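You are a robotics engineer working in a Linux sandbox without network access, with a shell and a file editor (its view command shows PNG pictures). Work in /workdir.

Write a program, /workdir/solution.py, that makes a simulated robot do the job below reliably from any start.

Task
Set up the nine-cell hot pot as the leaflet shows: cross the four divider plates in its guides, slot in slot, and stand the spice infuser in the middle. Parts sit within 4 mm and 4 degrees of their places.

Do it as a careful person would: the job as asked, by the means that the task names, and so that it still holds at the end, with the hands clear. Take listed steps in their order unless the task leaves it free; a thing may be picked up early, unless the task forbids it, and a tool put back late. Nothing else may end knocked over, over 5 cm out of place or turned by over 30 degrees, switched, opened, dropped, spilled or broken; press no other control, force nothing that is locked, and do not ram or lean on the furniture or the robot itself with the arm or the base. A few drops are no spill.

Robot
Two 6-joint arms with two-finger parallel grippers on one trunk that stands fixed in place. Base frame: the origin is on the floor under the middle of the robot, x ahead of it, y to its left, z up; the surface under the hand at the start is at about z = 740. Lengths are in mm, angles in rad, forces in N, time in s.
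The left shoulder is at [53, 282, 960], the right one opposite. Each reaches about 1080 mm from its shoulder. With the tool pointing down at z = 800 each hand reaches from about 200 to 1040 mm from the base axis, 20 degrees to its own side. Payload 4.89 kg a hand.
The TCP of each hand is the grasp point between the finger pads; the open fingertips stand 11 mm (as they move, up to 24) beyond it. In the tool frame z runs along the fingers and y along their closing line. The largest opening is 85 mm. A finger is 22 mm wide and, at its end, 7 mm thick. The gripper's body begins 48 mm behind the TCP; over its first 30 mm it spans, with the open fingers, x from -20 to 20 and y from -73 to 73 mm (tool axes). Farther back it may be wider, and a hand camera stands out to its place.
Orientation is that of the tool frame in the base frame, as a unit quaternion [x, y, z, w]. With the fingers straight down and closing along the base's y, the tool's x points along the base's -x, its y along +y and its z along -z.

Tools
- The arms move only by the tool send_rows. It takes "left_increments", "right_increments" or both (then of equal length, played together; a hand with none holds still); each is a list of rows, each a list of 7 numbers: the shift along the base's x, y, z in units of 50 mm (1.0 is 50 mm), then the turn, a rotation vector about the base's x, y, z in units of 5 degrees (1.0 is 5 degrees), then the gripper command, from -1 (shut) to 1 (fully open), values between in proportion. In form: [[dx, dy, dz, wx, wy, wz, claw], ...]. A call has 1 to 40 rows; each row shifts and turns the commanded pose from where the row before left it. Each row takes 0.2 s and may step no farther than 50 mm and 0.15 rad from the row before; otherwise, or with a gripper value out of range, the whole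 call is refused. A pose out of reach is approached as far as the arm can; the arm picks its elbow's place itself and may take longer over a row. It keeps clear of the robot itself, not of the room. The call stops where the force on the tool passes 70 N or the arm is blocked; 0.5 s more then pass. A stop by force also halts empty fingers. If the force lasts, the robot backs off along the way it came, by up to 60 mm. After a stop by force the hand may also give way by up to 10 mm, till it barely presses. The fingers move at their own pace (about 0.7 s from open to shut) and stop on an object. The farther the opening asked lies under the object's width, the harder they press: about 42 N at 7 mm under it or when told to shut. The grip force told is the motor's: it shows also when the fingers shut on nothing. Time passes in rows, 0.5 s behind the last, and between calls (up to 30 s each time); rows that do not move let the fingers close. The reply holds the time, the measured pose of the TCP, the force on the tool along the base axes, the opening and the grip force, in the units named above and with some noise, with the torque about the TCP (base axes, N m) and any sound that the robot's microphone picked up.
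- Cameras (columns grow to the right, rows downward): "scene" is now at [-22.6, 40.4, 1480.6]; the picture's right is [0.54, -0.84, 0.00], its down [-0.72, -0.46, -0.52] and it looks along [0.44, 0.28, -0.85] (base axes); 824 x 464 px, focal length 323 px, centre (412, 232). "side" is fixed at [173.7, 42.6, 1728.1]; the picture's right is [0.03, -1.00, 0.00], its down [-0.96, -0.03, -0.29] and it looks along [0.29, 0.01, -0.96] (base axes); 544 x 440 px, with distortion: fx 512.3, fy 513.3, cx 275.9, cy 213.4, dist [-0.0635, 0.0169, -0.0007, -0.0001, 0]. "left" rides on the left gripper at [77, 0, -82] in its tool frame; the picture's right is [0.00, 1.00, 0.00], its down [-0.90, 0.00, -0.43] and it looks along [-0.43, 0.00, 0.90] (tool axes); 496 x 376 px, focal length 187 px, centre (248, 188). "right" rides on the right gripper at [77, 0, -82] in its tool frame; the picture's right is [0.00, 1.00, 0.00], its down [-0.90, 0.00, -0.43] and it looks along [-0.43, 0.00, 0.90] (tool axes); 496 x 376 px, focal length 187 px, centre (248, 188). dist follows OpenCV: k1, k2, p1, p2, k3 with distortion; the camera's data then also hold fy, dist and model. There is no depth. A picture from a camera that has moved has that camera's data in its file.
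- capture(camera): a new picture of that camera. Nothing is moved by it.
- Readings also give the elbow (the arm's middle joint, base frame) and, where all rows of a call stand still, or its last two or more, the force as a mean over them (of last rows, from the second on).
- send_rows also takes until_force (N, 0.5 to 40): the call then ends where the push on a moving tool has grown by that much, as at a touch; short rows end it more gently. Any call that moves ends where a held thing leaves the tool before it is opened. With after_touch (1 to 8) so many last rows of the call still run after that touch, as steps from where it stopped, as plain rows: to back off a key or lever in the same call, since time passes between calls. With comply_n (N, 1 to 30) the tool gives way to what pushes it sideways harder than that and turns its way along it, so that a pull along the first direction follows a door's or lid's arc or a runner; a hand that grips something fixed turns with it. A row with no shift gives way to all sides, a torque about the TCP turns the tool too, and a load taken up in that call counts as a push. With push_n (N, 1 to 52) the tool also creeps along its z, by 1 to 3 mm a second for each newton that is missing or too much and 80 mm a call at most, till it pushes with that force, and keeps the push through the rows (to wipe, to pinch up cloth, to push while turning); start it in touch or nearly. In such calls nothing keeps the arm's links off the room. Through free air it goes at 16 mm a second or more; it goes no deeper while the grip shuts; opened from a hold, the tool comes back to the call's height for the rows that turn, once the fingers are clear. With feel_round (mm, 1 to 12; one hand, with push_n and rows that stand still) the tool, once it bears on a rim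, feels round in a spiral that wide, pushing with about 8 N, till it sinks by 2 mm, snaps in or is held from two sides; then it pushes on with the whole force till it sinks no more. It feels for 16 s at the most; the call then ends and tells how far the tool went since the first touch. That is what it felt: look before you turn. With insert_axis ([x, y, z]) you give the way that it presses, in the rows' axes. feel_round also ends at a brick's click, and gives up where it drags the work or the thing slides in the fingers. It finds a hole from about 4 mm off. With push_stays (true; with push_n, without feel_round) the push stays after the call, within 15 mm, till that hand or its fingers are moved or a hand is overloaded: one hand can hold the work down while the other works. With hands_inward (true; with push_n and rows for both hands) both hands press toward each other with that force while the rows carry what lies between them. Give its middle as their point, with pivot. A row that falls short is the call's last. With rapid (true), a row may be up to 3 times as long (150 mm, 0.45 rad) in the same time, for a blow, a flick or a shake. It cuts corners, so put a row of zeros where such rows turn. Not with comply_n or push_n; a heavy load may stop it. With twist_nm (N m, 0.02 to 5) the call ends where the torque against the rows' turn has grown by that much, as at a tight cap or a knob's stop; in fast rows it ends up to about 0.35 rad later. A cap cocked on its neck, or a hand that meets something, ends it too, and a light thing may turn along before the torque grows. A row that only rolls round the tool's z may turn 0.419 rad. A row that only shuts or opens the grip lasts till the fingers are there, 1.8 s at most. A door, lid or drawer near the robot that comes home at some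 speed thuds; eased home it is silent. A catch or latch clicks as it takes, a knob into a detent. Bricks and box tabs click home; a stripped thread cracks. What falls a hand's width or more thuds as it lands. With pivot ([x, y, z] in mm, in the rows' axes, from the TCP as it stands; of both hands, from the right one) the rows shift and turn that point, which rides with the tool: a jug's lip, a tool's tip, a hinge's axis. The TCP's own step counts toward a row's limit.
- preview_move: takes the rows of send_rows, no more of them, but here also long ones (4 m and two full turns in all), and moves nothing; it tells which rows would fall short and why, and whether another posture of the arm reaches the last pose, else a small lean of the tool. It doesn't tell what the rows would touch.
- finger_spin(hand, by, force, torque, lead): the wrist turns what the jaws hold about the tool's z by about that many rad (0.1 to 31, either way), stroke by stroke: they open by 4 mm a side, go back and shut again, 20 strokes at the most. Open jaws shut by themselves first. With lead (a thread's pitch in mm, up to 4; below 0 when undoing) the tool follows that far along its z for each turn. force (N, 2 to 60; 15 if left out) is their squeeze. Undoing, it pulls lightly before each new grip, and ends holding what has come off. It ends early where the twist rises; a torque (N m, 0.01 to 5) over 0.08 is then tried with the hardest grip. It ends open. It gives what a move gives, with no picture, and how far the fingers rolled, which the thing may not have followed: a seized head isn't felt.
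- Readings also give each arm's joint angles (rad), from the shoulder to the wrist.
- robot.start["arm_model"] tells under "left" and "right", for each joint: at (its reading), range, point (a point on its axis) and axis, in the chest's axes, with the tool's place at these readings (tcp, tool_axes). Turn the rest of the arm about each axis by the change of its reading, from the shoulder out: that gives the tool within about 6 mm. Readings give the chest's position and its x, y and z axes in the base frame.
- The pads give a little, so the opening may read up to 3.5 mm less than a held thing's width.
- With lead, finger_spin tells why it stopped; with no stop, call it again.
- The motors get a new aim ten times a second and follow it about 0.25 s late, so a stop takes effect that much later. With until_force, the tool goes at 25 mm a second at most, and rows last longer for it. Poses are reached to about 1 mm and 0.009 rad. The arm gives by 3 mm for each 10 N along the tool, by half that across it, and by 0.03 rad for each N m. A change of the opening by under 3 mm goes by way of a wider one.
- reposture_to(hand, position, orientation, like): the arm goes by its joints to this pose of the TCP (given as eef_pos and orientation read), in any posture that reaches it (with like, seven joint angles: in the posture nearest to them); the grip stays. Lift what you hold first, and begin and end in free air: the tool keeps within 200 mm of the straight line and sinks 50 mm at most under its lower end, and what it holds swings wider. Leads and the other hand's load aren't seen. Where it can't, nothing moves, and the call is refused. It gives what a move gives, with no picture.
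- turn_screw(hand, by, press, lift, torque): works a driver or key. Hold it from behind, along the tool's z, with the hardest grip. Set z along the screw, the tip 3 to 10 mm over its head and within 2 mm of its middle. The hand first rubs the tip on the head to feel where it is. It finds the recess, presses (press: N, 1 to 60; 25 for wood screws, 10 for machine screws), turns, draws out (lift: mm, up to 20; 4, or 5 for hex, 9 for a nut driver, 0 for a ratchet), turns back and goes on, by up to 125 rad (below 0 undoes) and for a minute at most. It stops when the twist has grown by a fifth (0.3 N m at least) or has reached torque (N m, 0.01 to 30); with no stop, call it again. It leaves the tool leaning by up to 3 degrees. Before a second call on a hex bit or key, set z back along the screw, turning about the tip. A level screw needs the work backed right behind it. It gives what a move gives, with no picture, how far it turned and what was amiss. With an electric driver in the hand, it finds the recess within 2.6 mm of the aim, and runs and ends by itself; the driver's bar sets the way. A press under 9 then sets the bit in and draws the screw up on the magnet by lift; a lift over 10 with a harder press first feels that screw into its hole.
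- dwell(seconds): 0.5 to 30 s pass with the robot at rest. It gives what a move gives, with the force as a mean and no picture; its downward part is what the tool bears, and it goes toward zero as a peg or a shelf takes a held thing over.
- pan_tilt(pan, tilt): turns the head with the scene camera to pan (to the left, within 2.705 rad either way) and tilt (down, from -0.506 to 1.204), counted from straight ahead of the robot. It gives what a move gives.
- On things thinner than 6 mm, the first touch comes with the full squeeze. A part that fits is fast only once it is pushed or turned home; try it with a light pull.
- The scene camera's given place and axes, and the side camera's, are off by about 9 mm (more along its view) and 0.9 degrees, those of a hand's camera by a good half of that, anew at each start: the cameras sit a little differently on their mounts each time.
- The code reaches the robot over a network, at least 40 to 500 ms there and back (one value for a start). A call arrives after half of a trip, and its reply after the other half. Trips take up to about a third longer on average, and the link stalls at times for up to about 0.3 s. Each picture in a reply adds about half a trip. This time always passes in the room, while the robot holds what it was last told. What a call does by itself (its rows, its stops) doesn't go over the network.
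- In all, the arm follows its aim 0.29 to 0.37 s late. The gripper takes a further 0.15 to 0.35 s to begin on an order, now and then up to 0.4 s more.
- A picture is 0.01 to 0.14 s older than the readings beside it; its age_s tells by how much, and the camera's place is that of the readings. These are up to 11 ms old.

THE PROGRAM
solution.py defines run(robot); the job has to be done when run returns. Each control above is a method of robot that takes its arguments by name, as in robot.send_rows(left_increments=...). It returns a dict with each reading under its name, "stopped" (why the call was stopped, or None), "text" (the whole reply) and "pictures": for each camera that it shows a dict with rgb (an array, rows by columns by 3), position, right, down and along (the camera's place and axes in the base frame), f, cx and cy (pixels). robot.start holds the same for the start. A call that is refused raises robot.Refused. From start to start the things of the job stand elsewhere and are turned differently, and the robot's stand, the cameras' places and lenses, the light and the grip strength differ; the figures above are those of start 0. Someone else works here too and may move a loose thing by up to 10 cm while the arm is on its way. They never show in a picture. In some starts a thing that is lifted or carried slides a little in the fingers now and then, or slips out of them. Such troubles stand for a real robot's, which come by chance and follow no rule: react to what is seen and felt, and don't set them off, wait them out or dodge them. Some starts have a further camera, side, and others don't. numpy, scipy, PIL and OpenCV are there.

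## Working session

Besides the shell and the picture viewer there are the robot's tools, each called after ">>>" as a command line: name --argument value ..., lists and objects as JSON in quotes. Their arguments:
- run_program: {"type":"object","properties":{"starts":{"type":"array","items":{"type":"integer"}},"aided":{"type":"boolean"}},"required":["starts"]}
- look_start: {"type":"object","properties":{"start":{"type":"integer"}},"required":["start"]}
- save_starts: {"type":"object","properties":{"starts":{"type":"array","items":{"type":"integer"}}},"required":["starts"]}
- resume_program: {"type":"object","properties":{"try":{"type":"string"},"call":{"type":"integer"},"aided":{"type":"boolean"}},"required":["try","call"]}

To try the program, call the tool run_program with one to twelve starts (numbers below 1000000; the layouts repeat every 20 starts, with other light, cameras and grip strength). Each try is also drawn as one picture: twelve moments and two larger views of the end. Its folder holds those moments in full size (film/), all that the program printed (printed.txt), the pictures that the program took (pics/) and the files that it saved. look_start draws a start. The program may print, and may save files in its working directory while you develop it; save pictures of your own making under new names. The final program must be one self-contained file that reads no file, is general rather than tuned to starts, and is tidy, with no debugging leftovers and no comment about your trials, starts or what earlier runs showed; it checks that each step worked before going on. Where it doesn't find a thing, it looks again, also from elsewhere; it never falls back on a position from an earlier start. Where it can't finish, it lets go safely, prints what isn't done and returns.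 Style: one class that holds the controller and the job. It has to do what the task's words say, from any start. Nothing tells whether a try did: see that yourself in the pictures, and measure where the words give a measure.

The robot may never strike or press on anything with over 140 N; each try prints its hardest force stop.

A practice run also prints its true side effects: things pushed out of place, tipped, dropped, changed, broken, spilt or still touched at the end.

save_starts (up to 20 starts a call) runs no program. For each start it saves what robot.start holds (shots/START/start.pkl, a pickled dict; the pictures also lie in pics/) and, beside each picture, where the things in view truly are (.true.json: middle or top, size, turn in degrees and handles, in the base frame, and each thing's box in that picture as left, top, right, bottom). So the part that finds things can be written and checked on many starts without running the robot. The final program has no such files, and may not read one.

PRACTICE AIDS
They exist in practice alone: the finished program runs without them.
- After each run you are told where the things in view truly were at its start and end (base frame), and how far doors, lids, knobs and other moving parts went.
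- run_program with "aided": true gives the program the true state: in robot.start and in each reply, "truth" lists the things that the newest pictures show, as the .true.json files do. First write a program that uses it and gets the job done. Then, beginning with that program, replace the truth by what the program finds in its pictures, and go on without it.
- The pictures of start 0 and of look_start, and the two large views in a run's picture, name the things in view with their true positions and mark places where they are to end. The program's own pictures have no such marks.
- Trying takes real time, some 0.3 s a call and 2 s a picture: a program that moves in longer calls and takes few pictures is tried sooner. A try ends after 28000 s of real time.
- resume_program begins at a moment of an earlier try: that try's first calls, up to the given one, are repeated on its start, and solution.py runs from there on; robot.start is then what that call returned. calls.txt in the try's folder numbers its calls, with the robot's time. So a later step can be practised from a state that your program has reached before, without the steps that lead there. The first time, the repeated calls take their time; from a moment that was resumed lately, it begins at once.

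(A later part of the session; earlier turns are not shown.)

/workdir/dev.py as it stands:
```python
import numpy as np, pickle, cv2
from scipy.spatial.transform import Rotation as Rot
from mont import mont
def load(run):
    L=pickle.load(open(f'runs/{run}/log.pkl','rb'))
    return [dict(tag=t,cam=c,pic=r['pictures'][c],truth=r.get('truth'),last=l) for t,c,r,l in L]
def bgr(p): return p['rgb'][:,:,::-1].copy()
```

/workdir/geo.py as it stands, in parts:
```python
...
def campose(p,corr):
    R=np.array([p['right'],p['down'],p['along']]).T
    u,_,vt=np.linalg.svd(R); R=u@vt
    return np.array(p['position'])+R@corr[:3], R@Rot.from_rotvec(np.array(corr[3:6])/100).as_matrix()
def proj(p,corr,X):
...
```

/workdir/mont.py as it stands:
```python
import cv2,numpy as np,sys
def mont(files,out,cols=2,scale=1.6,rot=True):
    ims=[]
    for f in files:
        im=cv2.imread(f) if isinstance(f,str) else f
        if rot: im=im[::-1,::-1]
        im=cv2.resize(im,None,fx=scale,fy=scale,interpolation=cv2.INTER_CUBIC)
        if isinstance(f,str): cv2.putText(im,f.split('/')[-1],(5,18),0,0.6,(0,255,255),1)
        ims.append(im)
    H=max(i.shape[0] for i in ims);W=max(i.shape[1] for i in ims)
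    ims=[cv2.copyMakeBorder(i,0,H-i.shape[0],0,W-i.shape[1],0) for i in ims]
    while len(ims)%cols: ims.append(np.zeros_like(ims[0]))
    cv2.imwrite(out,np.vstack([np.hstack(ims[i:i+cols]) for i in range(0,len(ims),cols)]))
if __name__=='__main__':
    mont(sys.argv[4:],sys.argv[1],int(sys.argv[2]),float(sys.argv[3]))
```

View /workdir/tmp/a.png

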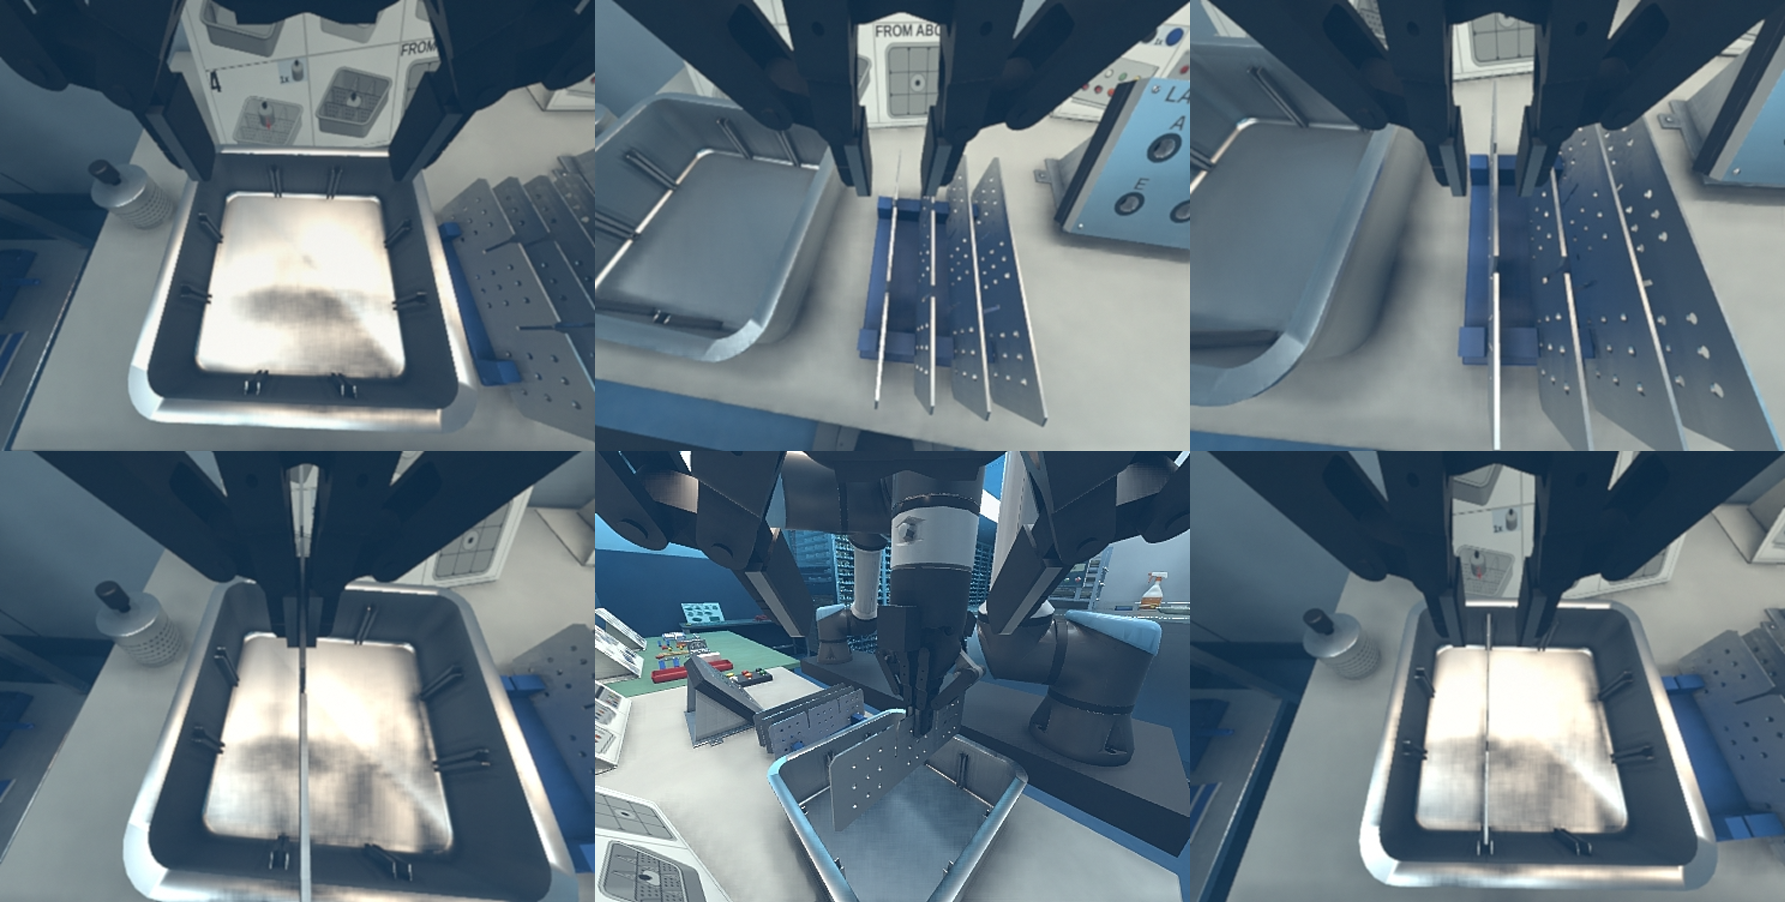

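```bash
mkdir -p /workdir/src && cd /workdir && cat > src/vis.py <<'EOF'
from types import SimpleNamespace

import cv2
import numpy as np
from scipy.spatial.transform import Rotation

TABLE = 740.0
RIM = 90.4
PLATE_X, PLATE_Z = 118.5, 40.0


def frame(position=(0, 0, 0), yaw=0.0, pitch=0.0, roll=0.0):
    pose = np.eye(4)
    pose[:3, :3] = Rotation.from_euler("ZYX", [yaw, pitch, roll], degrees=True).as_matrix()
    pose[:3, 3] = position
    return pose


def nudge(steps):
    """Poses from rows of shift (mm) and rotation vector (degrees)."""
    steps = np.asarray(steps, float)
    poses = np.tile(np.eye(4), steps.shape[:-1] + (1, 1))
    turns = Rotation.from_rotvec(steps[..., 3:].reshape(-1, 3), degrees=True).as_matrix()
    poses[..., :3, :3] = turns.reshape(steps.shape[:-1] + (3, 3))
    poses[..., :3, 3] = steps[..., :3]
    return poses


def yaw_of(pose):
    return np.degrees(np.arctan2(pose[1, 0], pose[0, 0]))


def wrap(angle, period):
    return (angle + period / 2) % period - period / 2


def line(start, end, count):
    start, end = np.array(start, float), np.array(end, float)
    points = start + np.outer((np.arange(count) + .5) / count, end - start)
    return np.hstack([points, np.tile((end - start) / np.linalg.norm(end - start), (count, 1))])


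def arc(centre, radius, count, first=0.0, last=360.0):
    angle = np.radians(first + (np.arange(count) + .5) / count * (last - first))
    cos, sin, zero = np.cos(angle), np.sin(angle), np.zeros(count)
    return np.hstack([centre + radius * np.c_[cos, sin, zero], np.c_[-sin, cos, zero]])


def moved(edges, pose):
    return np.hstack([edges[:, :3] @ pose[:3, :3].T + pose[:3, 3], edges[:, 3:] @ pose[:3, :3].T])


def rim_edges(count):
    parts = []
    for half, radius, z in ((121.56, 21.75, RIM - .1), (135.0, 35.05, RIM + .5)):
        flat = half - radius
        side = np.vstack([line((half, -flat, z), (half, flat, z), count),
                          arc((flat, flat, z), radius, max(1, count // 4), 0, 90)])
        parts += [moved(side, frame(yaw=90 * k)) for k in range(4)]
    return np.vstack(parts)


def rigid(edges):
    return lambda eye: (edges, np.ones(len(edges)))


class Vis:
    def __init__(self):
        self.mount = {name: np.zeros(6) for name in ("left", "right", "scene")}
        self.rng = np.random.default_rng(0)

    def view(self, camera, picture, gap):
        pose = np.eye(4)
        pose[:3, :3] = Rotation.from_matrix(np.array([picture[k] for k in ("right", "down", "along")]).T).as_matrix()
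        pose[:3, 3] = picture["position"]
        rgb = picture["rgb"].astype(np.float32)
        image = cv2.GaussianBlur(rgb, (0, 0), 0.7)
        rows, cols = np.indices(rgb.shape[:2])
        clear = (rows > 2) & (cols > 2) & (rows < rgb.shape[0] - 3) & (cols < rgb.shape[1] - 3)
        if camera != "scene":
            across = np.abs(cols - picture["cx"]) / picture["f"]
            down = (rows - picture["cy"]) / picture["f"]
            clear &= (down < .08) | (across > .19 + .0062 * gap)
            clear &= down < .31 + .7 * np.maximum(0, across - .4 - .006 * gap)
        gx = cv2.Scharr(image, -1, 1, 0, scale=1 / 32)
        gy = cv2.Scharr(image, -1, 0, 1, scale=1 / 32)
        field = np.dstack([(gx * gx - gy * gy).mean(2), (2 * gx * gy).mean(2)])
        strength = np.sqrt(np.linalg.norm(field, axis=2)) + 1e-6
        noise = np.percentile(strength[clear], 30)
        field *= (clear / strength / (cv2.GaussianBlur(strength, (0, 0), 2.0) + 2 * noise + .3))[..., None]
        fields = [field] + [cv2.GaussianBlur(field, (0, 0), s) * k for s, k in ((1.3, 1.35), (3.0, 2.3))]
        fields = [np.dstack([f, clear, clear]).astype(np.float32) for f in fields]
        return SimpleNamespace(camera=camera, pose=pose, focal=picture["f"], image=image, clear=clear, noise=noise,
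                               centre=np.array([picture["cx"], picture["cy"]]) - .5, fields=fields, rgb=picture["rgb"])

    def eye(self, view, mount=None):
        return view.pose @ nudge(self.mount[view.camera] if mount is None else mount)

    def project(self, view, model, poses, mount=None):
        """Pixels, image directions and weights of a model's edge points at each of the poses."""
        seen = (np.linalg.inv(self.eye(view, mount)) @ poses).astype(np.float32)
        turn, shift = seen[:, :3, :3], seen[:, :3, 3:]
        edges, weight = model(-(turn * shift).sum(1))
        edges = np.swapaxes(edges, -1, -2).astype(np.float32)
        x, y, z = np.moveaxis(turn @ edges[..., :3, :] + shift, 1, 0)
        tx, ty, tz = np.moveaxis(turn @ edges[..., 3:, :], 1, 0)
        z = np.maximum(z, 1)
        x, y = x / z, y / z
        return (x * view.focal + np.float32(view.centre[0]), y * view.focal + np.float32(view.centre[1]),
                tx - x * tz, ty - y * tz, weight * (z > 20))

    def support(self, views, model, poses, level=0):
        """How well the pictures' edges follow the model at each pose: about 0 for chance, 1 for a clear match."""
        scores = []
        for first in range(0, len(poses), 1000):
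            total = seen = 0
            for view in views:
                u, v, du, dv, weight = self.project(view, model, poses[first:first + 1000])
                found = cv2.remap(view.fields[level], u, v, cv2.INTER_LINEAR)
                match = (found[..., 0] * (dv * dv - du * du) - found[..., 1] * 2 * du * dv) / (du * du + dv * dv + 1e-3)
                total = total + (weight * np.clip(match, -.5, 1.2)).sum(1)
                seen = seen + (weight * (.25 + .75 * found[..., 2])).sum(1)
            scores.append(total / (seen + 1e-6))
        return np.concatenate(scores)

    def climb(self, views, model, poses, spread, levels=(2, 1, 1, 0, 0), tries=60):
        """Random local search from each pose; spread is in the model's own axes."""
        spread = np.array(spread, float)
        for level in levels:
            steps = self.rng.normal(size=(len(poses), tries, 6)) * spread
            steps[:, 0] = 0
            trials = poses[:, None] @ nudge(steps)
            scores = self.support(views, model, trials.reshape(-1, 4, 4), level).reshape(len(poses), tries)
            poses = trials[np.arange(len(poses)), scores.argmax(1)]
            spread = spread * .65
        order = np.argsort(-scores.max(1))
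        return poses[order], scores.max(1)[order]

    @staticmethod
    def spread_over(low, high, step, turns):
        """Poses on a grid between two corners, each with every one of the turns."""
        places = np.stack(np.meshgrid(*[np.arange(a, b + .01, step) for a, b in zip(low, high)]), -1).reshape(-1, 3)
        poses = np.repeat(np.array(turns, np.float32), len(places), 0)
        poses[:, :3, 3] += np.tile(places, (len(turns), 1))
        return poses

    @staticmethod
    def peaks(poses, scores, count, apart):
        order = np.argsort(-scores)[:4000]
        kept = []
        while len(order) and len(kept) < count:
            kept.append(order[0])
            gaps = np.abs((poses[order, :3] - poses[order[0], :3]) * [100, 0, 0, 1]).max((1, 2))
            order = order[gaps > apart]
        return poses[kept].astype(float)

    def edge_hits(self, view, model, pose, window):
        u, v, du, dv, weight = (np.ravel(a) for a in self.project(view, model, pose[None]))
        normal = np.c_[-dv, du] / (np.hypot(du, dv)[:, None] + 1e-6)
        along = np.arange(-window - .5, window + .51, .25)
        profile = 0
        for side in (-.8, 0, .8):
            us = u[:, None] + along * normal[:, :1] + side * normal[:, 1:]
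            vs = v[:, None] + along * normal[:, 1:] - side * normal[:, :1]
            profile = profile + cv2.remap(view.image, us.astype(np.float32), vs.astype(np.float32), cv2.INTER_CUBIC) / 3
        slope = np.sqrt(((profile[:, 4:] - profile[:, :-4]) ** 2).mean(2))
        along = along[2:-2]
        crest = np.zeros_like(slope)
        crest[:, 1:-1] = slope[:, 1:-1] * ((slope[:, 1:-1] >= slope[:, 2:]) & (slope[:, 1:-1] >= slope[:, :-2]))
        best = np.clip((crest * np.exp(-(along / window) ** 2)).argmax(1), 1, len(along) - 2)
        a, b, c = (slope[np.arange(len(best)), best + k] for k in (-1, 0, 1))
        offset = along[best] + .25 * np.clip(.5 * (a - c) / np.minimum(a - 2 * b + c, -1e-6), -1, 1)
        rows = np.clip(np.round(v), 0, view.clear.shape[0] - 1).astype(int)
        cols = np.clip(np.round(u), 0, view.clear.shape[1] - 1).astype(int)
        weight = weight * view.clear[rows, cols]
        trust = weight * (crest.max(1) > 0) * b ** 2 / (b ** 2 + (5 * view.noise + 1) ** 2)
        return np.c_[u, v] + offset[:, None] * normal, normal, trust, weight

    def refine(self, views, model, pose, spread, windows=(3, 2, 1.5, 1.5), mount_spread=None):
        """Fit the pose, and on request the camera's mount, to the edges next to the model's.

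        Returns the pose and the share of the visible edge points that then lie on an edge."""
        camera = views[0].camera
        scale = np.r_[spread, np.zeros(6) if mount_spread is None else mount_spread].astype(float)
        free = np.flatnonzero(scale)
        state = np.zeros(12)
        start, start_mount = pose, self.mount[camera].copy()

        def misses(values):
            out = []
            for view, (pixels, normal, _, _) in zip(views, hits):
                mount = None if mount_spread is None else start_mount + values[6:]
                u, v = self.project(view, model, (start @ nudge(values[:6]))[None], mount)[:2]
                out.append(((np.c_[u[0], v[0]] - pixels) * normal).sum(1))
            return np.concatenate(out)

        for window in windows:
            hits = [self.edge_hits(view, model, pose, window) for view in views]
            trust = np.concatenate([hit[2] for hit in hits])
            miss = misses(state)
            slopes = np.array([(misses(state + .1 * np.eye(12)[k]) - miss) / .1 for k in free]).T
            step = np.zeros(len(free))
            for _ in range(6):
                weight = trust / (1 + ((miss + slopes @ step) / (.25 * window)) ** 2) / (.6 * window) ** 2
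                step = -np.linalg.solve(slopes.T @ (slopes * weight[:, None]) + np.diag(scale[free] ** -2),
                                        slopes.T @ (weight * miss) + state[free] / scale[free] ** 2)
            state[free] += step
            pose = start @ nudge(state[:6])
            self.mount[camera] = start_mount + state[6:]
        visible = sum(hit[3].sum() for hit in hits)
        return pose, float((trust * (np.abs(misses(state)) < .7)).sum() / (visible + 10))
EOF
cat > dv.py <<'EOF'
import sys,time; sys.path.insert(0,'src')
from dev import *
from vis import *
np.set_printoptions(suppress=True,precision=2,linewidth=170)
def things(l,name):
    t=l['truth'] or []; t=t['things'] if isinstance(t,dict) else t
    return [a for a in t if a['name']==name]
def mk(S,l): return S.view(l['cam'],l['pic'],l['last'].get(l['cam']+'_finger_gap',0))
def show(S,v,items,scale=2):
    im=cv2.resize(v.rgb[:,:,::-1].copy(),None,fx=scale,fy=scale,interpolation=cv2.INTER_CUBIC)
    for k,(model,pose) in enumerate(items):
        u,w,_,_,wt=(np.ravel(a) for a in S.project(v,model,pose[None]))
        for a,b,c in zip(u,w,wt):
            if c>0 and abs(a)<3000 and abs(b)<3000: cv2.circle(im,(int(round((a+.5)*scale-.5)),int(round((b+.5)*scale-.5))),1,[(0,0,255),(0,255,0),(0,255,255),(255,0,255),(255,255,0)][k%5],-1)
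    return im
def tcp(last,h):
    P=np.eye(4); P[:3,:3]=Rot.from_quat(last[h+'_orientation']).as_matrix(); P[:3,3]=last[h+'_eef_pos']; return P
EOF
cat > t4.py <<'EOF'
from dv import *
out={}
for n in range(1,13):
    L=load(f'007_start{n}'); S=Vis(); t0=time.time()
    tp=things(L[0],'square pot')[0]
    v=mk(S,L[0]); coarse=rigid(rim_edges(4)); fine=rigid(rim_edges(16))
    P=S.spread_over((250,-200,740),(700,500,740),8,[frame(yaw=a) for a in range(-45,45,5)])
    sc=S.support([v],coarse,P,2)
    P,sc=S.climb([v],fine,S.peaks(P,sc,12,20),(4,4,3,0,0,2))
    p=P[0]; far=[s for q,s in zip(P,sc) if np.linalg.norm(q[:2,3]-p[:2,3])>40]
    print(n,'scene',p[:2,3]-tp['centre'][:2],round(wrap(yaw_of(p)-tp['yaw'],90),1),sc[0].round(2),np.round(far[:1],2),round(time.time()-t0,1),round(v.noise,2),end=' | ')
    for cam in ('right','left'):
        V=[mk(S,l) for l in L if l['tag']=='cal' and l['cam']==cam]
        P=S.spread_over(p[:3,3]*[1,1,0]+[-30,-30,740],p[:3,3]*[1,1,0]+[30,30,740],6,[frame(yaw=yaw_of(p)+a) for a in (-3,0,3)])
        P,sc=S.climb(V,fine,S.peaks(P,S.support(V,fine,P,2),3,10),(3,3,0,0,0,1),(2,2))
        q,share=S.refine(V,fine,P[0],(20,20,2,0,0,5),(9,7,5,4,3,2,1.5,1.5),(6,6,6,.6,.6,.6))
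        print(cam[0],q[:3,3]-[*tp['centre'][:2],740],round(wrap(yaw_of(q)-tp['yaw'],90),2),round(share,2),S.mount[cam],end=' ')
        out[n,cam]=(q,S.mount[cam])
    print(round(time.time()-t0,1))
pickle.dump(out,open('tmp/cal.pkl','wb'))
EOF
python t4.py
```

```text
1 scene [  5.59 -15.18] 1.2 1.09 [0.7] 0.4 0.4 | r [6.06 6.71 1.45] 0.7 0.56 [ 1.46 -1.    1.58 -0.15 -0.05  0.1 ] l [ 0.45 -0.14 -0.81] 0.45 0.94 [ 0.41  0.45 -0.2  -0.09 -0.47  0.29] 1.0
2 scene [-4.7   6.26] 0.2 1.02 [0.61] 0.4 0.35 | r [-0.42 -0.62 -0.21] 0.28 0.89 [-0.32  3.97 -0.39 -0.16 -0.15 -0.2 ] l [-0.44  0.2  -0.45] 0.02 0.92 [ 0.16  0.37 -5.17 -0.21  0.23  0.4 ] 0.9
3 scene [ 3.2  12.71] 1.1 0.96 [0.5] 0.3 0.42 | r [-7.43 -6.52 -1.64] 0.24 0.53 [ 0.96  1.49 -1.77 -0.08  0.3  -0.02] l [-6.    6.95 -3.01] 0.24 0.65 [ 4.24  3.07 -2.39 -0.22  0.16  0.61] 0.7
4 scene [-0.8  19.65] 0.5 1.04 [0.66] 0.2 0.41 | r [-0.    0.03  0.38] 0.23 0.84 [ 3.01 -3.42 -0.59  0.29 -0.17 -0.04] l [ 1.22 -0.1  -0.9 ] 0.07 0.93 [-4.49  4.28 -2.75  0.08  0.18 -0.16] 0.6
5 scene [-3.44 -6.01] 0.6 1.0 [0.59] 0.2 0.35 | r [-0.08 -0.23  0.56] -0.1 0.94 [-0.36  0.96  4.12  0.54 -0.26 -0.5 ] l [-0.5   0.87 -0.58] -0.08 0.94 [ 0.74 -6.4   6.3   0.34 -0.   -0.09] 0.6
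6 scene [ -7.78 -17.43] 0.1 1.03 [0.66] 0.3 0.34 | r [-6.33 -8.5  -2.15] 0.11 0.69 [-0.07  2.49 -1.26 -0.45  0.23 -0.17] l [-0.76 -1.1  -1.57] 0.18 0.79 [ 1.11 -2.11  3.55  0.58  0.28  0.14] 0.6
7 scene [-15.14  14.78] 0.3 1.05 [0.5] 0.3 0.35 | r [-6.94 -7.2  -1.28] 0.09 0.65 [ 3.33  2.88 -3.84 -0.13  0.09  0.23] l [-0.09  1.28 -0.87] 0.01 0.88 [-0.94 -1.27  7.25  0.02  0.04  0.69] 0.8
8 scene [-10.1    3.02] -0.9 1.05 [0.58] 0.3 0.39 | r [-7.26 -7.74 -1.22] 0.01 0.7 [ 0.4   2.66 -4.44 -0.24  0.81 -0.21] l [-0.32  0.42 -0.66] -0.17 0.91 [-0.5   1.77 -5.39  0.31 -0.34  0.49] 0.7
9 scene [4.96 0.2 ] 0.2 1.03 [0.62] 0.3 0.36 | r [-0.12 -0.05 -0.43] 0.29 0.87 [ 4.72  2.75  0.43 -0.1   0.05 -0.32] l [-0.17  1.01 -0.54] -0.04 0.92 [ 3.63  0.09  3.39 -0.14 -0.05  0.6 ] 0.6
10 scene [8.04 8.94] -0.6 1.08 [0.65] 0.3 0.4 | r [0.64 0.2  0.24] 0.03 0.88 [ 0.31 -0.19 -2.26 -0.02  0.01 -0.48] l [ 0.3  -0.51 -0.59] -0.29 0.92 [ 1.53  2.13  0.79 -0.12 -0.02  0.53] 0.6
11 scene [ 0.31 -4.82] -0.3 0.83 [0.53] 0.2 0.39 | r [ 0.02 -0.13  0.14] 0.38 0.9 [-0.68 -0.75 -1.43 -0.18 -0.36 -0.24] l [ 3.28 -6.38  3.92] -0.82 0.72 [ 3.04  0.67 -4.67 -0.12 -0.82  0.41] 0.5
12 scene [ -1.82 -15.56] -0.1 0.95 [0.53] 0.2 0.43 | r [-1.03  0.2   0.63] 0.07 0.92 [-6.1   1.93 -8.25 -0.2  -0.07  0.31] l [-6.73  8.67 -2.39] 1.06 0.65 [-4.46  0.98  0.17  0.05  0.74 -0.08] 0.5
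```

```bash
cd /workdir && python - <<'EOF'
import re
s=open('src/vis.py').read()
s=s.replace("windows=(3, 2, 1.5, 1.5), mount_spread=None):","windows=(3, 2, 1.5, 1.5), mount_spread=None, hits=None):")
s=s.replace("""        for window in windows:
            hits = [self.edge_hits(view, model, pose, window) for view in views]
""","""        given = hits
        for window in windows:
            hits = given if given and window > 3 else [self.edge_hits(view, model, pose, window) for view in views]
""")
open('src/vis.py','w').write(s)
EOF
cat > t4.py <<'EOF'
from dv import *
out={}
for n in range(1,13):
    L=load(f'007_start{n}'); S=Vis(); t0=time.time()
    tp=things(L[0],'square pot')[0]
    v=mk(S,L[0]); coarse=rigid(rim_edges(4)); fine=rigid(rim_edges(16))
    P=S.spread_over((250,-200,740),(700,500,740),8,[frame(yaw=a) for a in range(-45,45,5)])
    sc=S.support([v],coarse,P,2)
    P,sc=S.climb([v],fine,S.peaks(P,sc,12,20),(4,4,3,0,0,2))
    p=P[0]
    print(n,end=' ')
    for cam in ('right','left'):
        V=[mk(S,l) for l in L if l['tag']=='cal' and l['cam']==cam]
        hits=[];sh=[]
        for v in V:
            P=S.spread_over(p[:3,3]*[1,1,0]+[-36,-36,732],p[:3,3]*[1,1,0]+[36,36,748],4,[frame(yaw=yaw_of(p)+a) for a in (-2,0,2)])
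            P,sc=S.climb([v],fine,S.peaks(P,S.support([v],fine,P,1),8,5),(2,2,2,.5,.5,.7),(1,1,0,0))
            q,share=S.refine([v],fine,P[0],(10,10,10,1,1,2)); sh.append(share)
            hits.append(S.edge_hits(v,fine,q,1.5))
        q,share=S.refine(V,fine,frame([*q[:2,3],740],yaw_of(q)),(20,20,2,0,0,5),(12,6,4,2,1.5,1.5),(6,6,6,.6,.6,.6),hits)
        print(cam[0],np.round(sh,2),q[:3,3]-[*tp['centre'][:2],740],round(wrap(yaw_of(q)-tp['yaw'],90),2),round(share,2),S.mount[cam].round(1),end=' ')
        out[n,cam]=(q,S.mount[cam])
    print(round(time.time()-t0,1))
pickle.dump(out,open('tmp/cal.pkl','wb'))
EOF
python t4.py
```

```text
1 r [0.72 0.78 0.77 0.78] [-0.4  -0.33 -0.15] 0.76 0.81 [ 1.4 -0.2 -9.5 -0.1 -0.1  0.1] l [0.87 0.89 0.9 ] [ 0.46 -0.15 -0.8 ] 0.44 0.94 [ 0.4  0.5 -0.2 -0.1 -0.5  0.3] 0.8
2 r [0.78 0.86 0.84 0.84] [-0.42 -0.62 -0.21] 0.27 0.89 [-0.3  4.  -0.4 -0.2 -0.2 -0.2] l [0.85 0.84 0.89] [-0.45  0.2  -0.47] 0.03 0.92 [ 0.2  0.3 -5.2 -0.2  0.2  0.4] 0.8
3 r [0.81 0.77 0.8  0.75] [-0.27  0.1   0.14] 0.36 0.84 [ 1.7  1.5  8.7  0.1  0.2 -0.1] l [0.83 0.81 0.88] [ 0.84 -0.05 -1.12] 0.05 0.9 [ 3.8  2.   9.  -0.2  0.2  0.8] 0.8
4 r [0.76 0.8  0.8  0.83] [-0.    0.03  0.37] 0.24 0.84 [ 3.1 -3.4 -0.6  0.3 -0.2 -0. ] l [0.83 0.89 0.9 ] [ 1.22 -0.1  -0.9 ] 0.07 0.93 [-4.5  4.3 -2.8  0.1  0.2 -0.2] 0.7
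5 r [0.87 0.87 0.88 0.85] [-0.08 -0.23  0.56] -0.1 0.94 [-0.4  1.   4.1  0.5 -0.3 -0.5] l [0.85 0.88 0.9 ] [-0.51  0.87 -0.58] -0.08 0.94 [ 0.7 -6.4  6.3  0.3 -0.  -0.1] 0.7
6 r [0.8  0.83 0.82 0.82] [ 0.23 -1.22 -0.46] 0.15 0.86 [-0.5  1.6  9.1 -0.5  0.3 -0.1] l [0.78 0.68 0.79] [-0.77 -1.08 -1.61] 0.18 0.8 [ 1.1 -2.1  3.5  0.6  0.3  0.1] 0.7
7 r [0.83 0.81 0.8  0.82] [-0.03  0.13  0.51] -0.18 0.87 [ 3.3  2.4  6.7 -0.1  0.   0.5] l [0.83 0.78 0.86] [-0.09  1.28 -0.86] 0.01 0.88 [-0.9 -1.3  7.2  0.   0.   0.7] 0.7
8 r [0.82 0.85 0.85 0.84] [-0.3  -0.61  0.38] 0.13 0.91 [ 0.3  2.   6.3 -0.2  0.8 -0.3] l [0.84 0.81 0.88] [-0.33  0.42 -0.67] -0.16 0.91 [-0.5  1.7 -5.4  0.3 -0.3  0.5] 0.7
9 r [0.8  0.85 0.76 0.81] [-0.11 -0.06 -0.45] 0.29 0.86 [ 4.7  2.7  0.5 -0.1  0.  -0.3] l [0.85 0.82 0.91] [-0.16  1.01 -0.54] -0.04 0.92 [ 3.6  0.1  3.4 -0.1 -0.1  0.6] 0.7
10 r [0.79 0.86 0.8  0.83] [0.64 0.2  0.22] 0.04 0.89 [ 0.3 -0.2 -2.2 -0.   0.  -0.5] l [0.86 0.85 0.9 ] [ 0.3  -0.52 -0.59] -0.29 0.92 [ 1.5  2.1  0.8 -0.1 -0.   0.5] 0.8
11 r [0.78 0.87 0.84 0.87] [ 0.02 -0.13  0.17] 0.38 0.9 [-0.7 -0.7 -1.4 -0.2 -0.4 -0.2] l [0.83 0.86 0.9 ] [-0.52  0.42 -0.74] 0.13 0.92 [-6.6 -2.1 -2.5  0.3 -0.2 -0.2] 0.7
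12 r [0.84 0.86 0.85 0.84] [-1.03  0.2   0.62] 0.07 0.91 [-6.1  1.9 -8.2 -0.2 -0.1  0.3] l [0.84 0.85 0.83] [-0.31  1.01 -1.16] 0.02 0.88 [ 2.2  3.2  3.1 -0.5  0.2  0.6] 0.8
```

```bash
cd /workdir && cat > t5.py <<'EOF'
from dv import *
from scipy.optimize import least_squares
cal=pickle.load(open('tmp/cal.pkl','rb'))
def rim(p):
    parts=[]
    for half,radius,z in ((121.56+p[0],21.75+p[1],RIM-.1+p[2]),(135+p[3],35.05+p[4],RIM+.5+p[5])):
        flat=half-radius
        side=np.vstack([line((half,-flat,z),(half,flat,z),16),arc((flat,flat,z),radius,4,0,90)])
        parts+=[moved(side,frame(yaw=90*k)) for k in range(4)]
    return np.vstack(parts)
for n in (1,2,3,4,5,6,9):
    L=load(f'007_start{n}'); S=Vis()
    for c in ('left','right'): S.mount[c]=cal[n,c][1]
    Ls=[l for l in L if l['tag']=='cal']
    if n<3: print([np.round(np.linalg.inv(tcp(l['last'],l['cam']))[:3]@np.r_[l['pic']['position'],1],1).tolist() for l in Ls])
    V=[mk(S,l) for l in Ls]
    H=[S.edge_hits(v,rigid(rim(np.zeros(6))),cal[n,v.camera][0],1.5) for v in V]
    q=cal[n,'right'][0]
    def res(x):
        E=moved(rim(x[4:10]),q@nudge([x[0],x[1],x[2],0,0,x[3]]))[:,:3]; out=[]
        for v,(px,nm,tr,_) in zip(V,H):
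            y=x[10:18] if v.camera=='right' else x[18:26]
            C=np.linalg.inv(S.eye(v,S.mount[v.camera]+y[:6])); Y=E@C[:3,:3].T+C[:3,3]; xy=Y[:,:2]/Y[:,2:]
            xy=xy*(1+y[6]/100+y[7]/100*(xy**2).sum(1,keepdims=True))
            out.append((((xy*v.focal+v.centre)-px)*nm).sum(1)*np.sqrt(tr))
        return np.concatenate(out+[x[2:3]*10+10*(q[2,3]-740)])
    s=least_squares(res,np.zeros(26),loss='cauchy',f_scale=.25)
    x=s.x; print(n,x[:4],'shape',x[4:10],'R',x[10:18],'L',x[18:],np.percentile(np.abs(s.fun[s.fun!=0]),[50,80]),V[0].focal,V[-1].focal)
EOF
python t5.py
```

```text
[[77.4, -0.3, -82.8], [76.6, 0.6, -82.3], [77.3, 0.0, -83.0], [77.3, -0.4, -82.5], [76.0, -0.0, -81.3], [77.3, 0.2, -81.5], [77.6, 0.4, -81.6]]
1 [ 0.32 -0.04  0.15 -0.45] shape [ 2.93  0.05 -2.6   3.64  0.   -2.71] R [ 1.46 -2.29 -4.88 -0.48 -0.31  0.29  0.77 -0.84] L [ 0.   -2.03 -1.15 -0.46 -0.08  0.11 -0.74 -1.87] [0.19 0.43] 186.8 186.8
[[76.9, -0.5, -82.3], [77.4, 0.1, -82.0], [77.5, -0.2, -81.9], [76.7, -0.4, -82.6], [77.2, 0.8, -81.5], [77.4, -0.4, -80.9], [77.2, -0.6, -81.4]]
2 [ 0.04  0.1   0.21 -0.33] shape [ 0.87 -0.38 -0.66  0.99 -0.4  -0.44] R [ 1.   -0.33 -0.34 -0.11 -0.21  0.2  -0.19 -0.61] L [ 1.08 -1.88  1.01 -0.48 -0.16  0.06 -0.89 -0.93] [0.16 0.42] 186.8 186.8
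3 [ 0.58 -0.27 -0.14 -0.48] shape [ 3.14 -0.17 -3.42  3.91  0.07 -3.47] R [ 1.62 -2.15 -3.9  -0.43 -0.43  0.35  1.02 -0.91] L [ 0.09 -2.5  -1.89 -0.55 -0.07  0.16 -0.44 -1.73] [0.2  0.43] 186.8 186.8
4 [ 0.41 -0.24 -0.37 -0.22] shape [12.18  2.01 -6.47 13.75  2.73 -6.35] R [  1.85  -3.41 -20.36  -0.65  -0.31   0.03   1.78  -0.75] L [ -0.94  -1.89 -16.19  -0.63  -0.02   0.12  -1.02  -1.77] [0.21 0.46] 186.8 186.8
5 [ 0.05  0.1  -0.56 -0.19] shape [-3.92 -0.87  1.22 -4.3  -1.82  1.12] R [ 0.97 -0.46  6.6  -0.04 -0.19  0.07  0.16 -0.4 ] L [ 1.45 -0.98  7.27 -0.28 -0.17  0.14 -0.24 -0.5 ] [0.14 0.33] 186.8 186.8
6 [-0.05  0.06  0.46  0.25] shape [ 9.54  1.61 -3.54 10.73  2.13 -3.64] R [ -0.53  -0.16 -13.22  -0.21   0.1   -0.19  -0.23  -0.56] L [ -2.9    4.92 -12.28   0.69   0.52   0.07  -1.77   0.12] [0.16 0.39] 186.8 186.8
9 [ 0.1   0.26  0.45 -0.49] shape [ -9.22  -2.17   2.13 -10.17  -3.66   2.18] R [ 1.62 -0.66 16.26 -0.03 -0.42  0.26 -0.46 -0.63] L [ 0.79 -4.5  18.01 -0.79 -0.16  0.14 -0.23 -1.69] [0.19 0.42] 186.8 186.8
```

```bash
cd /workdir && cat >> src/vis.py <<'EOF'


def plate_edges(count, hole_points):
    """Outline, slots and holes of a plate in its x-z plane, slots towards +z, with the metal on the left of each tangent."""
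    x, z = PLATE_X, PLATE_Z
    corners = [(x, 6 - z), (x, z - 6), (x - 6, z), (45, z), (41.6, z - 6), (41.6, 0), (38.4, 0), (38.4, z - 6), (35, z)]
    corners += [(-a, b) for a, b in corners[::-1]] + [(6 - x, -z), (x - 6, -z)]
    parts = []
    for start, end in zip(corners, corners[1:] + corners[:1]):
        share = round(np.hypot(start[0] - end[0], start[1] - end[1]) * count / (2 * z))
        parts += [line((*start, 0), (*end, 0), share)] if share else []
    for across in (0, 16, -16, 64, -64, 80, -80, 96, -96):
        parts += [arc((across, up, 0), 2.5, hole_points) * [1, 1, 1, -1, -1, -1] for up in (-21, 0, 21) if hole_points]
    return moved(np.vstack(parts), frame(roll=90))


def thin(edges):
    """A 2 mm sheet: an edge shows on the near face, or, where its narrow side is in view, on both."""
    outward = np.cross(edges[:, 3:], [0, -1, 0])

    def model(eye):
        hidden = eye @ outward.T < (edges[:, :3] * outward).sum(1)
        shown = np.repeat(edges[None].astype(np.float32), len(eye), 0)
        shown[..., 1] = hidden * np.sign(eye[:, 1:2])
        return shown, .7 + .3 * hidden
    return model
EOF
cat > t6.py <<'EOF'
from dv import *
cal=pickle.load(open('tmp/cal.pkl','rb'))
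fine=thin(plate_edges(12,6)); ims=[]
for n in range(1,13):
    L=load(f'007_start{n}'); S=Vis()
    for c in ('left','right'): S.mount[c]=cal[n,c][1]
    k=0
    for l in L:
        if l['tag']=='hover' and l['cam']=='left':
            k+=1
            T=tcp(l['last'],'right'); pl=things(l,'divider plate')
            if not pl or l['last']['right_finger_gap']<1: continue
            t=min(pl,key=lambda t:np.linalg.norm(t['centre']-T[:3,3]))
            v=mk(S,l); t0=time.time()
            hold=T@frame((0,0,34),pitch=180)@frame(roll=0 if k<3 else 180)
            P=hold@S.spread_over((-15,0,-20),(15,0,20),2,[frame(pitch=a) for a in range(-8,9,1)])
            P,sc=S.climb([v],fine,S.peaks(P,S.support([v],fine,P,1),8,4),(1,0,1,0,.5,0),(1,0,0))
            q,share=S.refine([v],fine,P[0],(3,.4,3,.3,2,.2),(2,1.5,1.2))
            e=hold[:3,:3].T@(q[:3,3]-t['centre']); o=np.linalg.inv(hold)@q
            print(n,k,'err',e,'rot',Rot.from_matrix(o[:3,:3]).as_rotvec(degrees=True),'off',o[:3,3],sc[:2],round(share,2),t['tilt'],round(time.time()-t0,2))
            if (n,k) in ((2,1),(2,3),(4,2),(4,4),(6,1),(7,3)):
                ims.append(show(S,v,[(fine,q)],4)[100:720,560:1400])
mont(ims,'tmp/a.png',3,.7)
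EOF
python t6.py
```

```text
1 1 err [ 0.49  0.11 -1.05] rot [-0.13 -0.14  0.01] off [ 0.92 -0.13 -1.35] [0.46 0.46] 0.6 0 0.14
1 2 err [ 0.69  0.27 -1.  ] rot [-0.14 -0.65 -0.08] off [ 0.12  0.   -8.61] [0.48 0.48] 0.59 0 0.11
2 1 err [-1.09  0.52 -2.33] rot [-0.18 -0.42 -0.08] off [-1.3  -0.06 -2.24] [0.45 0.38] 0.56 0 0.11
2 2 err [-0.8   0.35 -1.32] rot [-0.12 -0.42 -0.04] off [-0.72  0.02 -0.92] [0.42 0.41] 0.51 0 0.11
2 3 err [ 1.62 -0.34 -0.07] rot [-0.23  0.16  0.04] off [1.09 0.12 6.13] [0.47 0.45] 0.57 180 0.11
2 4 err [ 1.72 -0.04 -0.44] rot [-0.09  0.48  0.18] off [ 1.45 -0.06  6.36] [0.35 0.34] 0.52 180 0.1
3 1 err [1.31 0.03 0.83] rot [ 0.18 -0.12 -0.05] off [0.58 0.22 0.82] [0.42 0.42] 0.54 2 0.11
3 2 err [-0.28  0.16 -1.23] rot [-0.24 -0.02 -0.04] off [ 0.55 -0.11 -1.03] [0.58 0.57] 0.66 1 0.12
3 3 err [-0.11  0.39 -0.59] rot [-0.19  0.26  0.03] off [ 1.12  0.16 -1.9 ] [0.56 0.56] 0.67 180 0.1
3 4 err [ 0.89  0.58 -0.81] rot [-0.31 -0.58 -0.01] off [0.43 0.25 6.79] [0.4  0.39] 0.64 179 0.1
4 1 err [ 1.01 -0.29 -1.32] rot [-0.18 -0.16 -0.07] off [ 1.18 -0.16 -0.92] [0.49 0.49] 0.63 0 0.11
4 2 err [ 0.58 -0.38 -1.56] rot [-0.14 -0.07 -0.  ] off [  0.2   -0.06 -13.46] [0.46 0.46] 0.6 0 0.1
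4 3 err [-0.01  0.6  -0.19] rot [-0.2  -0.36  0.02] off [-0.31  0.19 -0.69] [0.59 0.59] 0.7 179 0.13
4 4 err [-0.61  0.26  2.66] rot [ 0.14 -0.34  0.02] off [-0.91 -0.04  6.26] [0.4  0.39] 0.61 180 0.12
5 1 err [-2.48  0.14 -1.44] rot [-0.13  0.27  0.07] off [-2.75 -0.11 -1.74] [0.46 0.43] 0.62 1 0.12
5 2 err [-1.12 -0.23 -0.67] rot [-0.07  0.04 -0.05] off [ 0.39 -0.01 -0.37] [0.54 0.52] 0.67 0 0.1
5 3 err [ 1.46  0.25 -1.59] rot [-0.28 -2.27  0.  ] off [-0.53  0.14  4.51] [0.5  0.49] 0.69 178 0.11
5 4 err [ 1.19  0.16 -0.9 ] rot [-0.15 -0.09  0.1 ] off [ 0.75 -0.1  -1.7 ] [0.53 0.42] 0.7 179 0.1
6 1 err [ 1.11 -0.16  1.53] rot [ 0.14 -0.16  0.14] off [ 1.41 -0.02  1.69] [0.41 0.4 ] 0.37 2 0.1
6 2 err [ 0.19 -0.02 -0.48] rot [-0.07  1.05  0.09] off [ 0.   -0.1  -0.18] [0.4  0.39] 0.38 0 0.09
6 3 err [-0.36  0.31 -1.29] rot [-0.15  0.49  0.1 ] off [-0.98  0.03  9.21] [0.51 0.51] 0.48 180 0.09
6 4 err [0.16 0.1  1.76] rot [-0.06 -0.51  0.18] off [ 1.09 -0.1   7.76] [0.37 0.29] 0.47 180 0.1
7 1 err [-1.05  0.38 -1.26] rot [-0.01  0.03 -0.01] off [-0.74  0.01 -1.76] [0.47 0.47] 0.53 0 0.09
7 2 err [ 0.06  0.89 -0.93] rot [-0.07  0.01 -0.02] off [ 0.11 -0.05 -1.73] [0.47 0.44] 0.52 1 0.1
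7 3 err [ 1.   -0.31  0.46] rot [-0.1   0.02  0.02] off [-0.56  0.16 -0.45] [0.55 0.55] 0.62 180 0.1
7 4 err [ 0.67 -0.62  1.69] rot [ 0.13 -0.26  0.07] off [-0.22 -0.14  1.  ] [0.45 0.4 ] 0.57 180 0.12
8 1 err [-0.41 -0.05 -1.29] rot [-0.22 -0.43 -0.04] off [ 0.02 -0.12 -1.39] [0.48 0.47] 0.58 0 0.11
8 2 err [-0.27  0.15 -0.48] rot [-0.1  -0.66 -0.12] off [-1.53  0.07 -0.38] [0.56 0.54] 0.63 0 0.1
8 3 err [ 0.87  0.37 -1.47] rot [-0.24 -0.   -0.02] off [ 1.82  0.23 -0.47] [0.51 0.51] 0.64 180 0.1
8 4 err [0.11 0.11 0.31] rot [-0.02 -1.45  0.12] off [-1.14 -0.07 -0.89] [0.37 0.37] 0.58 179 0.1
9 1 err [-0.41 -0.33 -2.1 ] rot [-0.28  0.04 -0.01] off [-0.87 -0.17 -2.5 ] [0.46 0.45] 0.63 0 0.09
9 2 err [ 0.23 -0.02 -1.17] rot [-0.17 -0.11 -0.03] off [ 0.23 -0.05 -0.97] [0.56 0.5 ] 0.64 0 0.1
10 1 err [ 3.08 -0.13  1.85] rot [0.18 0.28 0.  ] off [2.14 0.21 2.05] [0.39 0.37] 0.47 1 0.11
10 2 err [-0.08 -0.3  -0.58] rot [-0.07 -0.49  0.1 ] off [-1.17 -0.16 -1.18] [0.51 0.45] 0.63 0 0.1
10 3 err [-0.75  0.13 -0.42] rot [-0.24 -0.13  0.02] off [ 0.26  0.2  -1.82] [0.61 0.6 ] 0.71 180 0.11
10 4 err [ 0.05  0.8  -1.59] rot [-0.2   0.1   0.06] off [-0.97  0.06 -1.18] [0.45 0.44] 0.65 179 0.1
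11 1 err [-1.5  -0.44 -0.67] rot [-0.26  0.29  0.06] off [-1.36 -0.34 -0.87] [0.48 0.46] 0.63 0 0.1
11 2 err [-0.92 -0.4  -0.9 ] rot [-0.01 -0.54  0.03] off [-1.05  0.   -0.  ] [0.61 0.61] 0.69 0 0.1
11 3 err [ 0.46 -0.04 -0.03] rot [ 0.15 -0.86  0.01] off [ 0.86 -0.14 -1.63] [0.49 0.48] 0.69 180 0.1
11 4 err [ 1.16  0.33 -1.84] rot [-0.13  0.19  0.1 ] off [ 1.07  0.02 -1.84] [0.38 0.37] 0.61 179 0.11
12 1 err [ 0.09 -0.18 -0.49] rot [ 0.2  -0.26  0.07] off [-1.31  0.14 -6.39] [0.44 0.37] 0.46 0 0.12
12 2 err [-0.46 -0.3  -1.25] rot [-0.06 -0.11 -0.02] off [ 0.73 -0.03 -1.45] [0.46 0.46] 0.5 0 0.11
12 3 err [ 1.03  0.57 -0.91] rot [-0.13  0.45  0.01] off [ 1.67  0.12 -0.81] [0.52 0.5 ] 0.59 180 0.1
```

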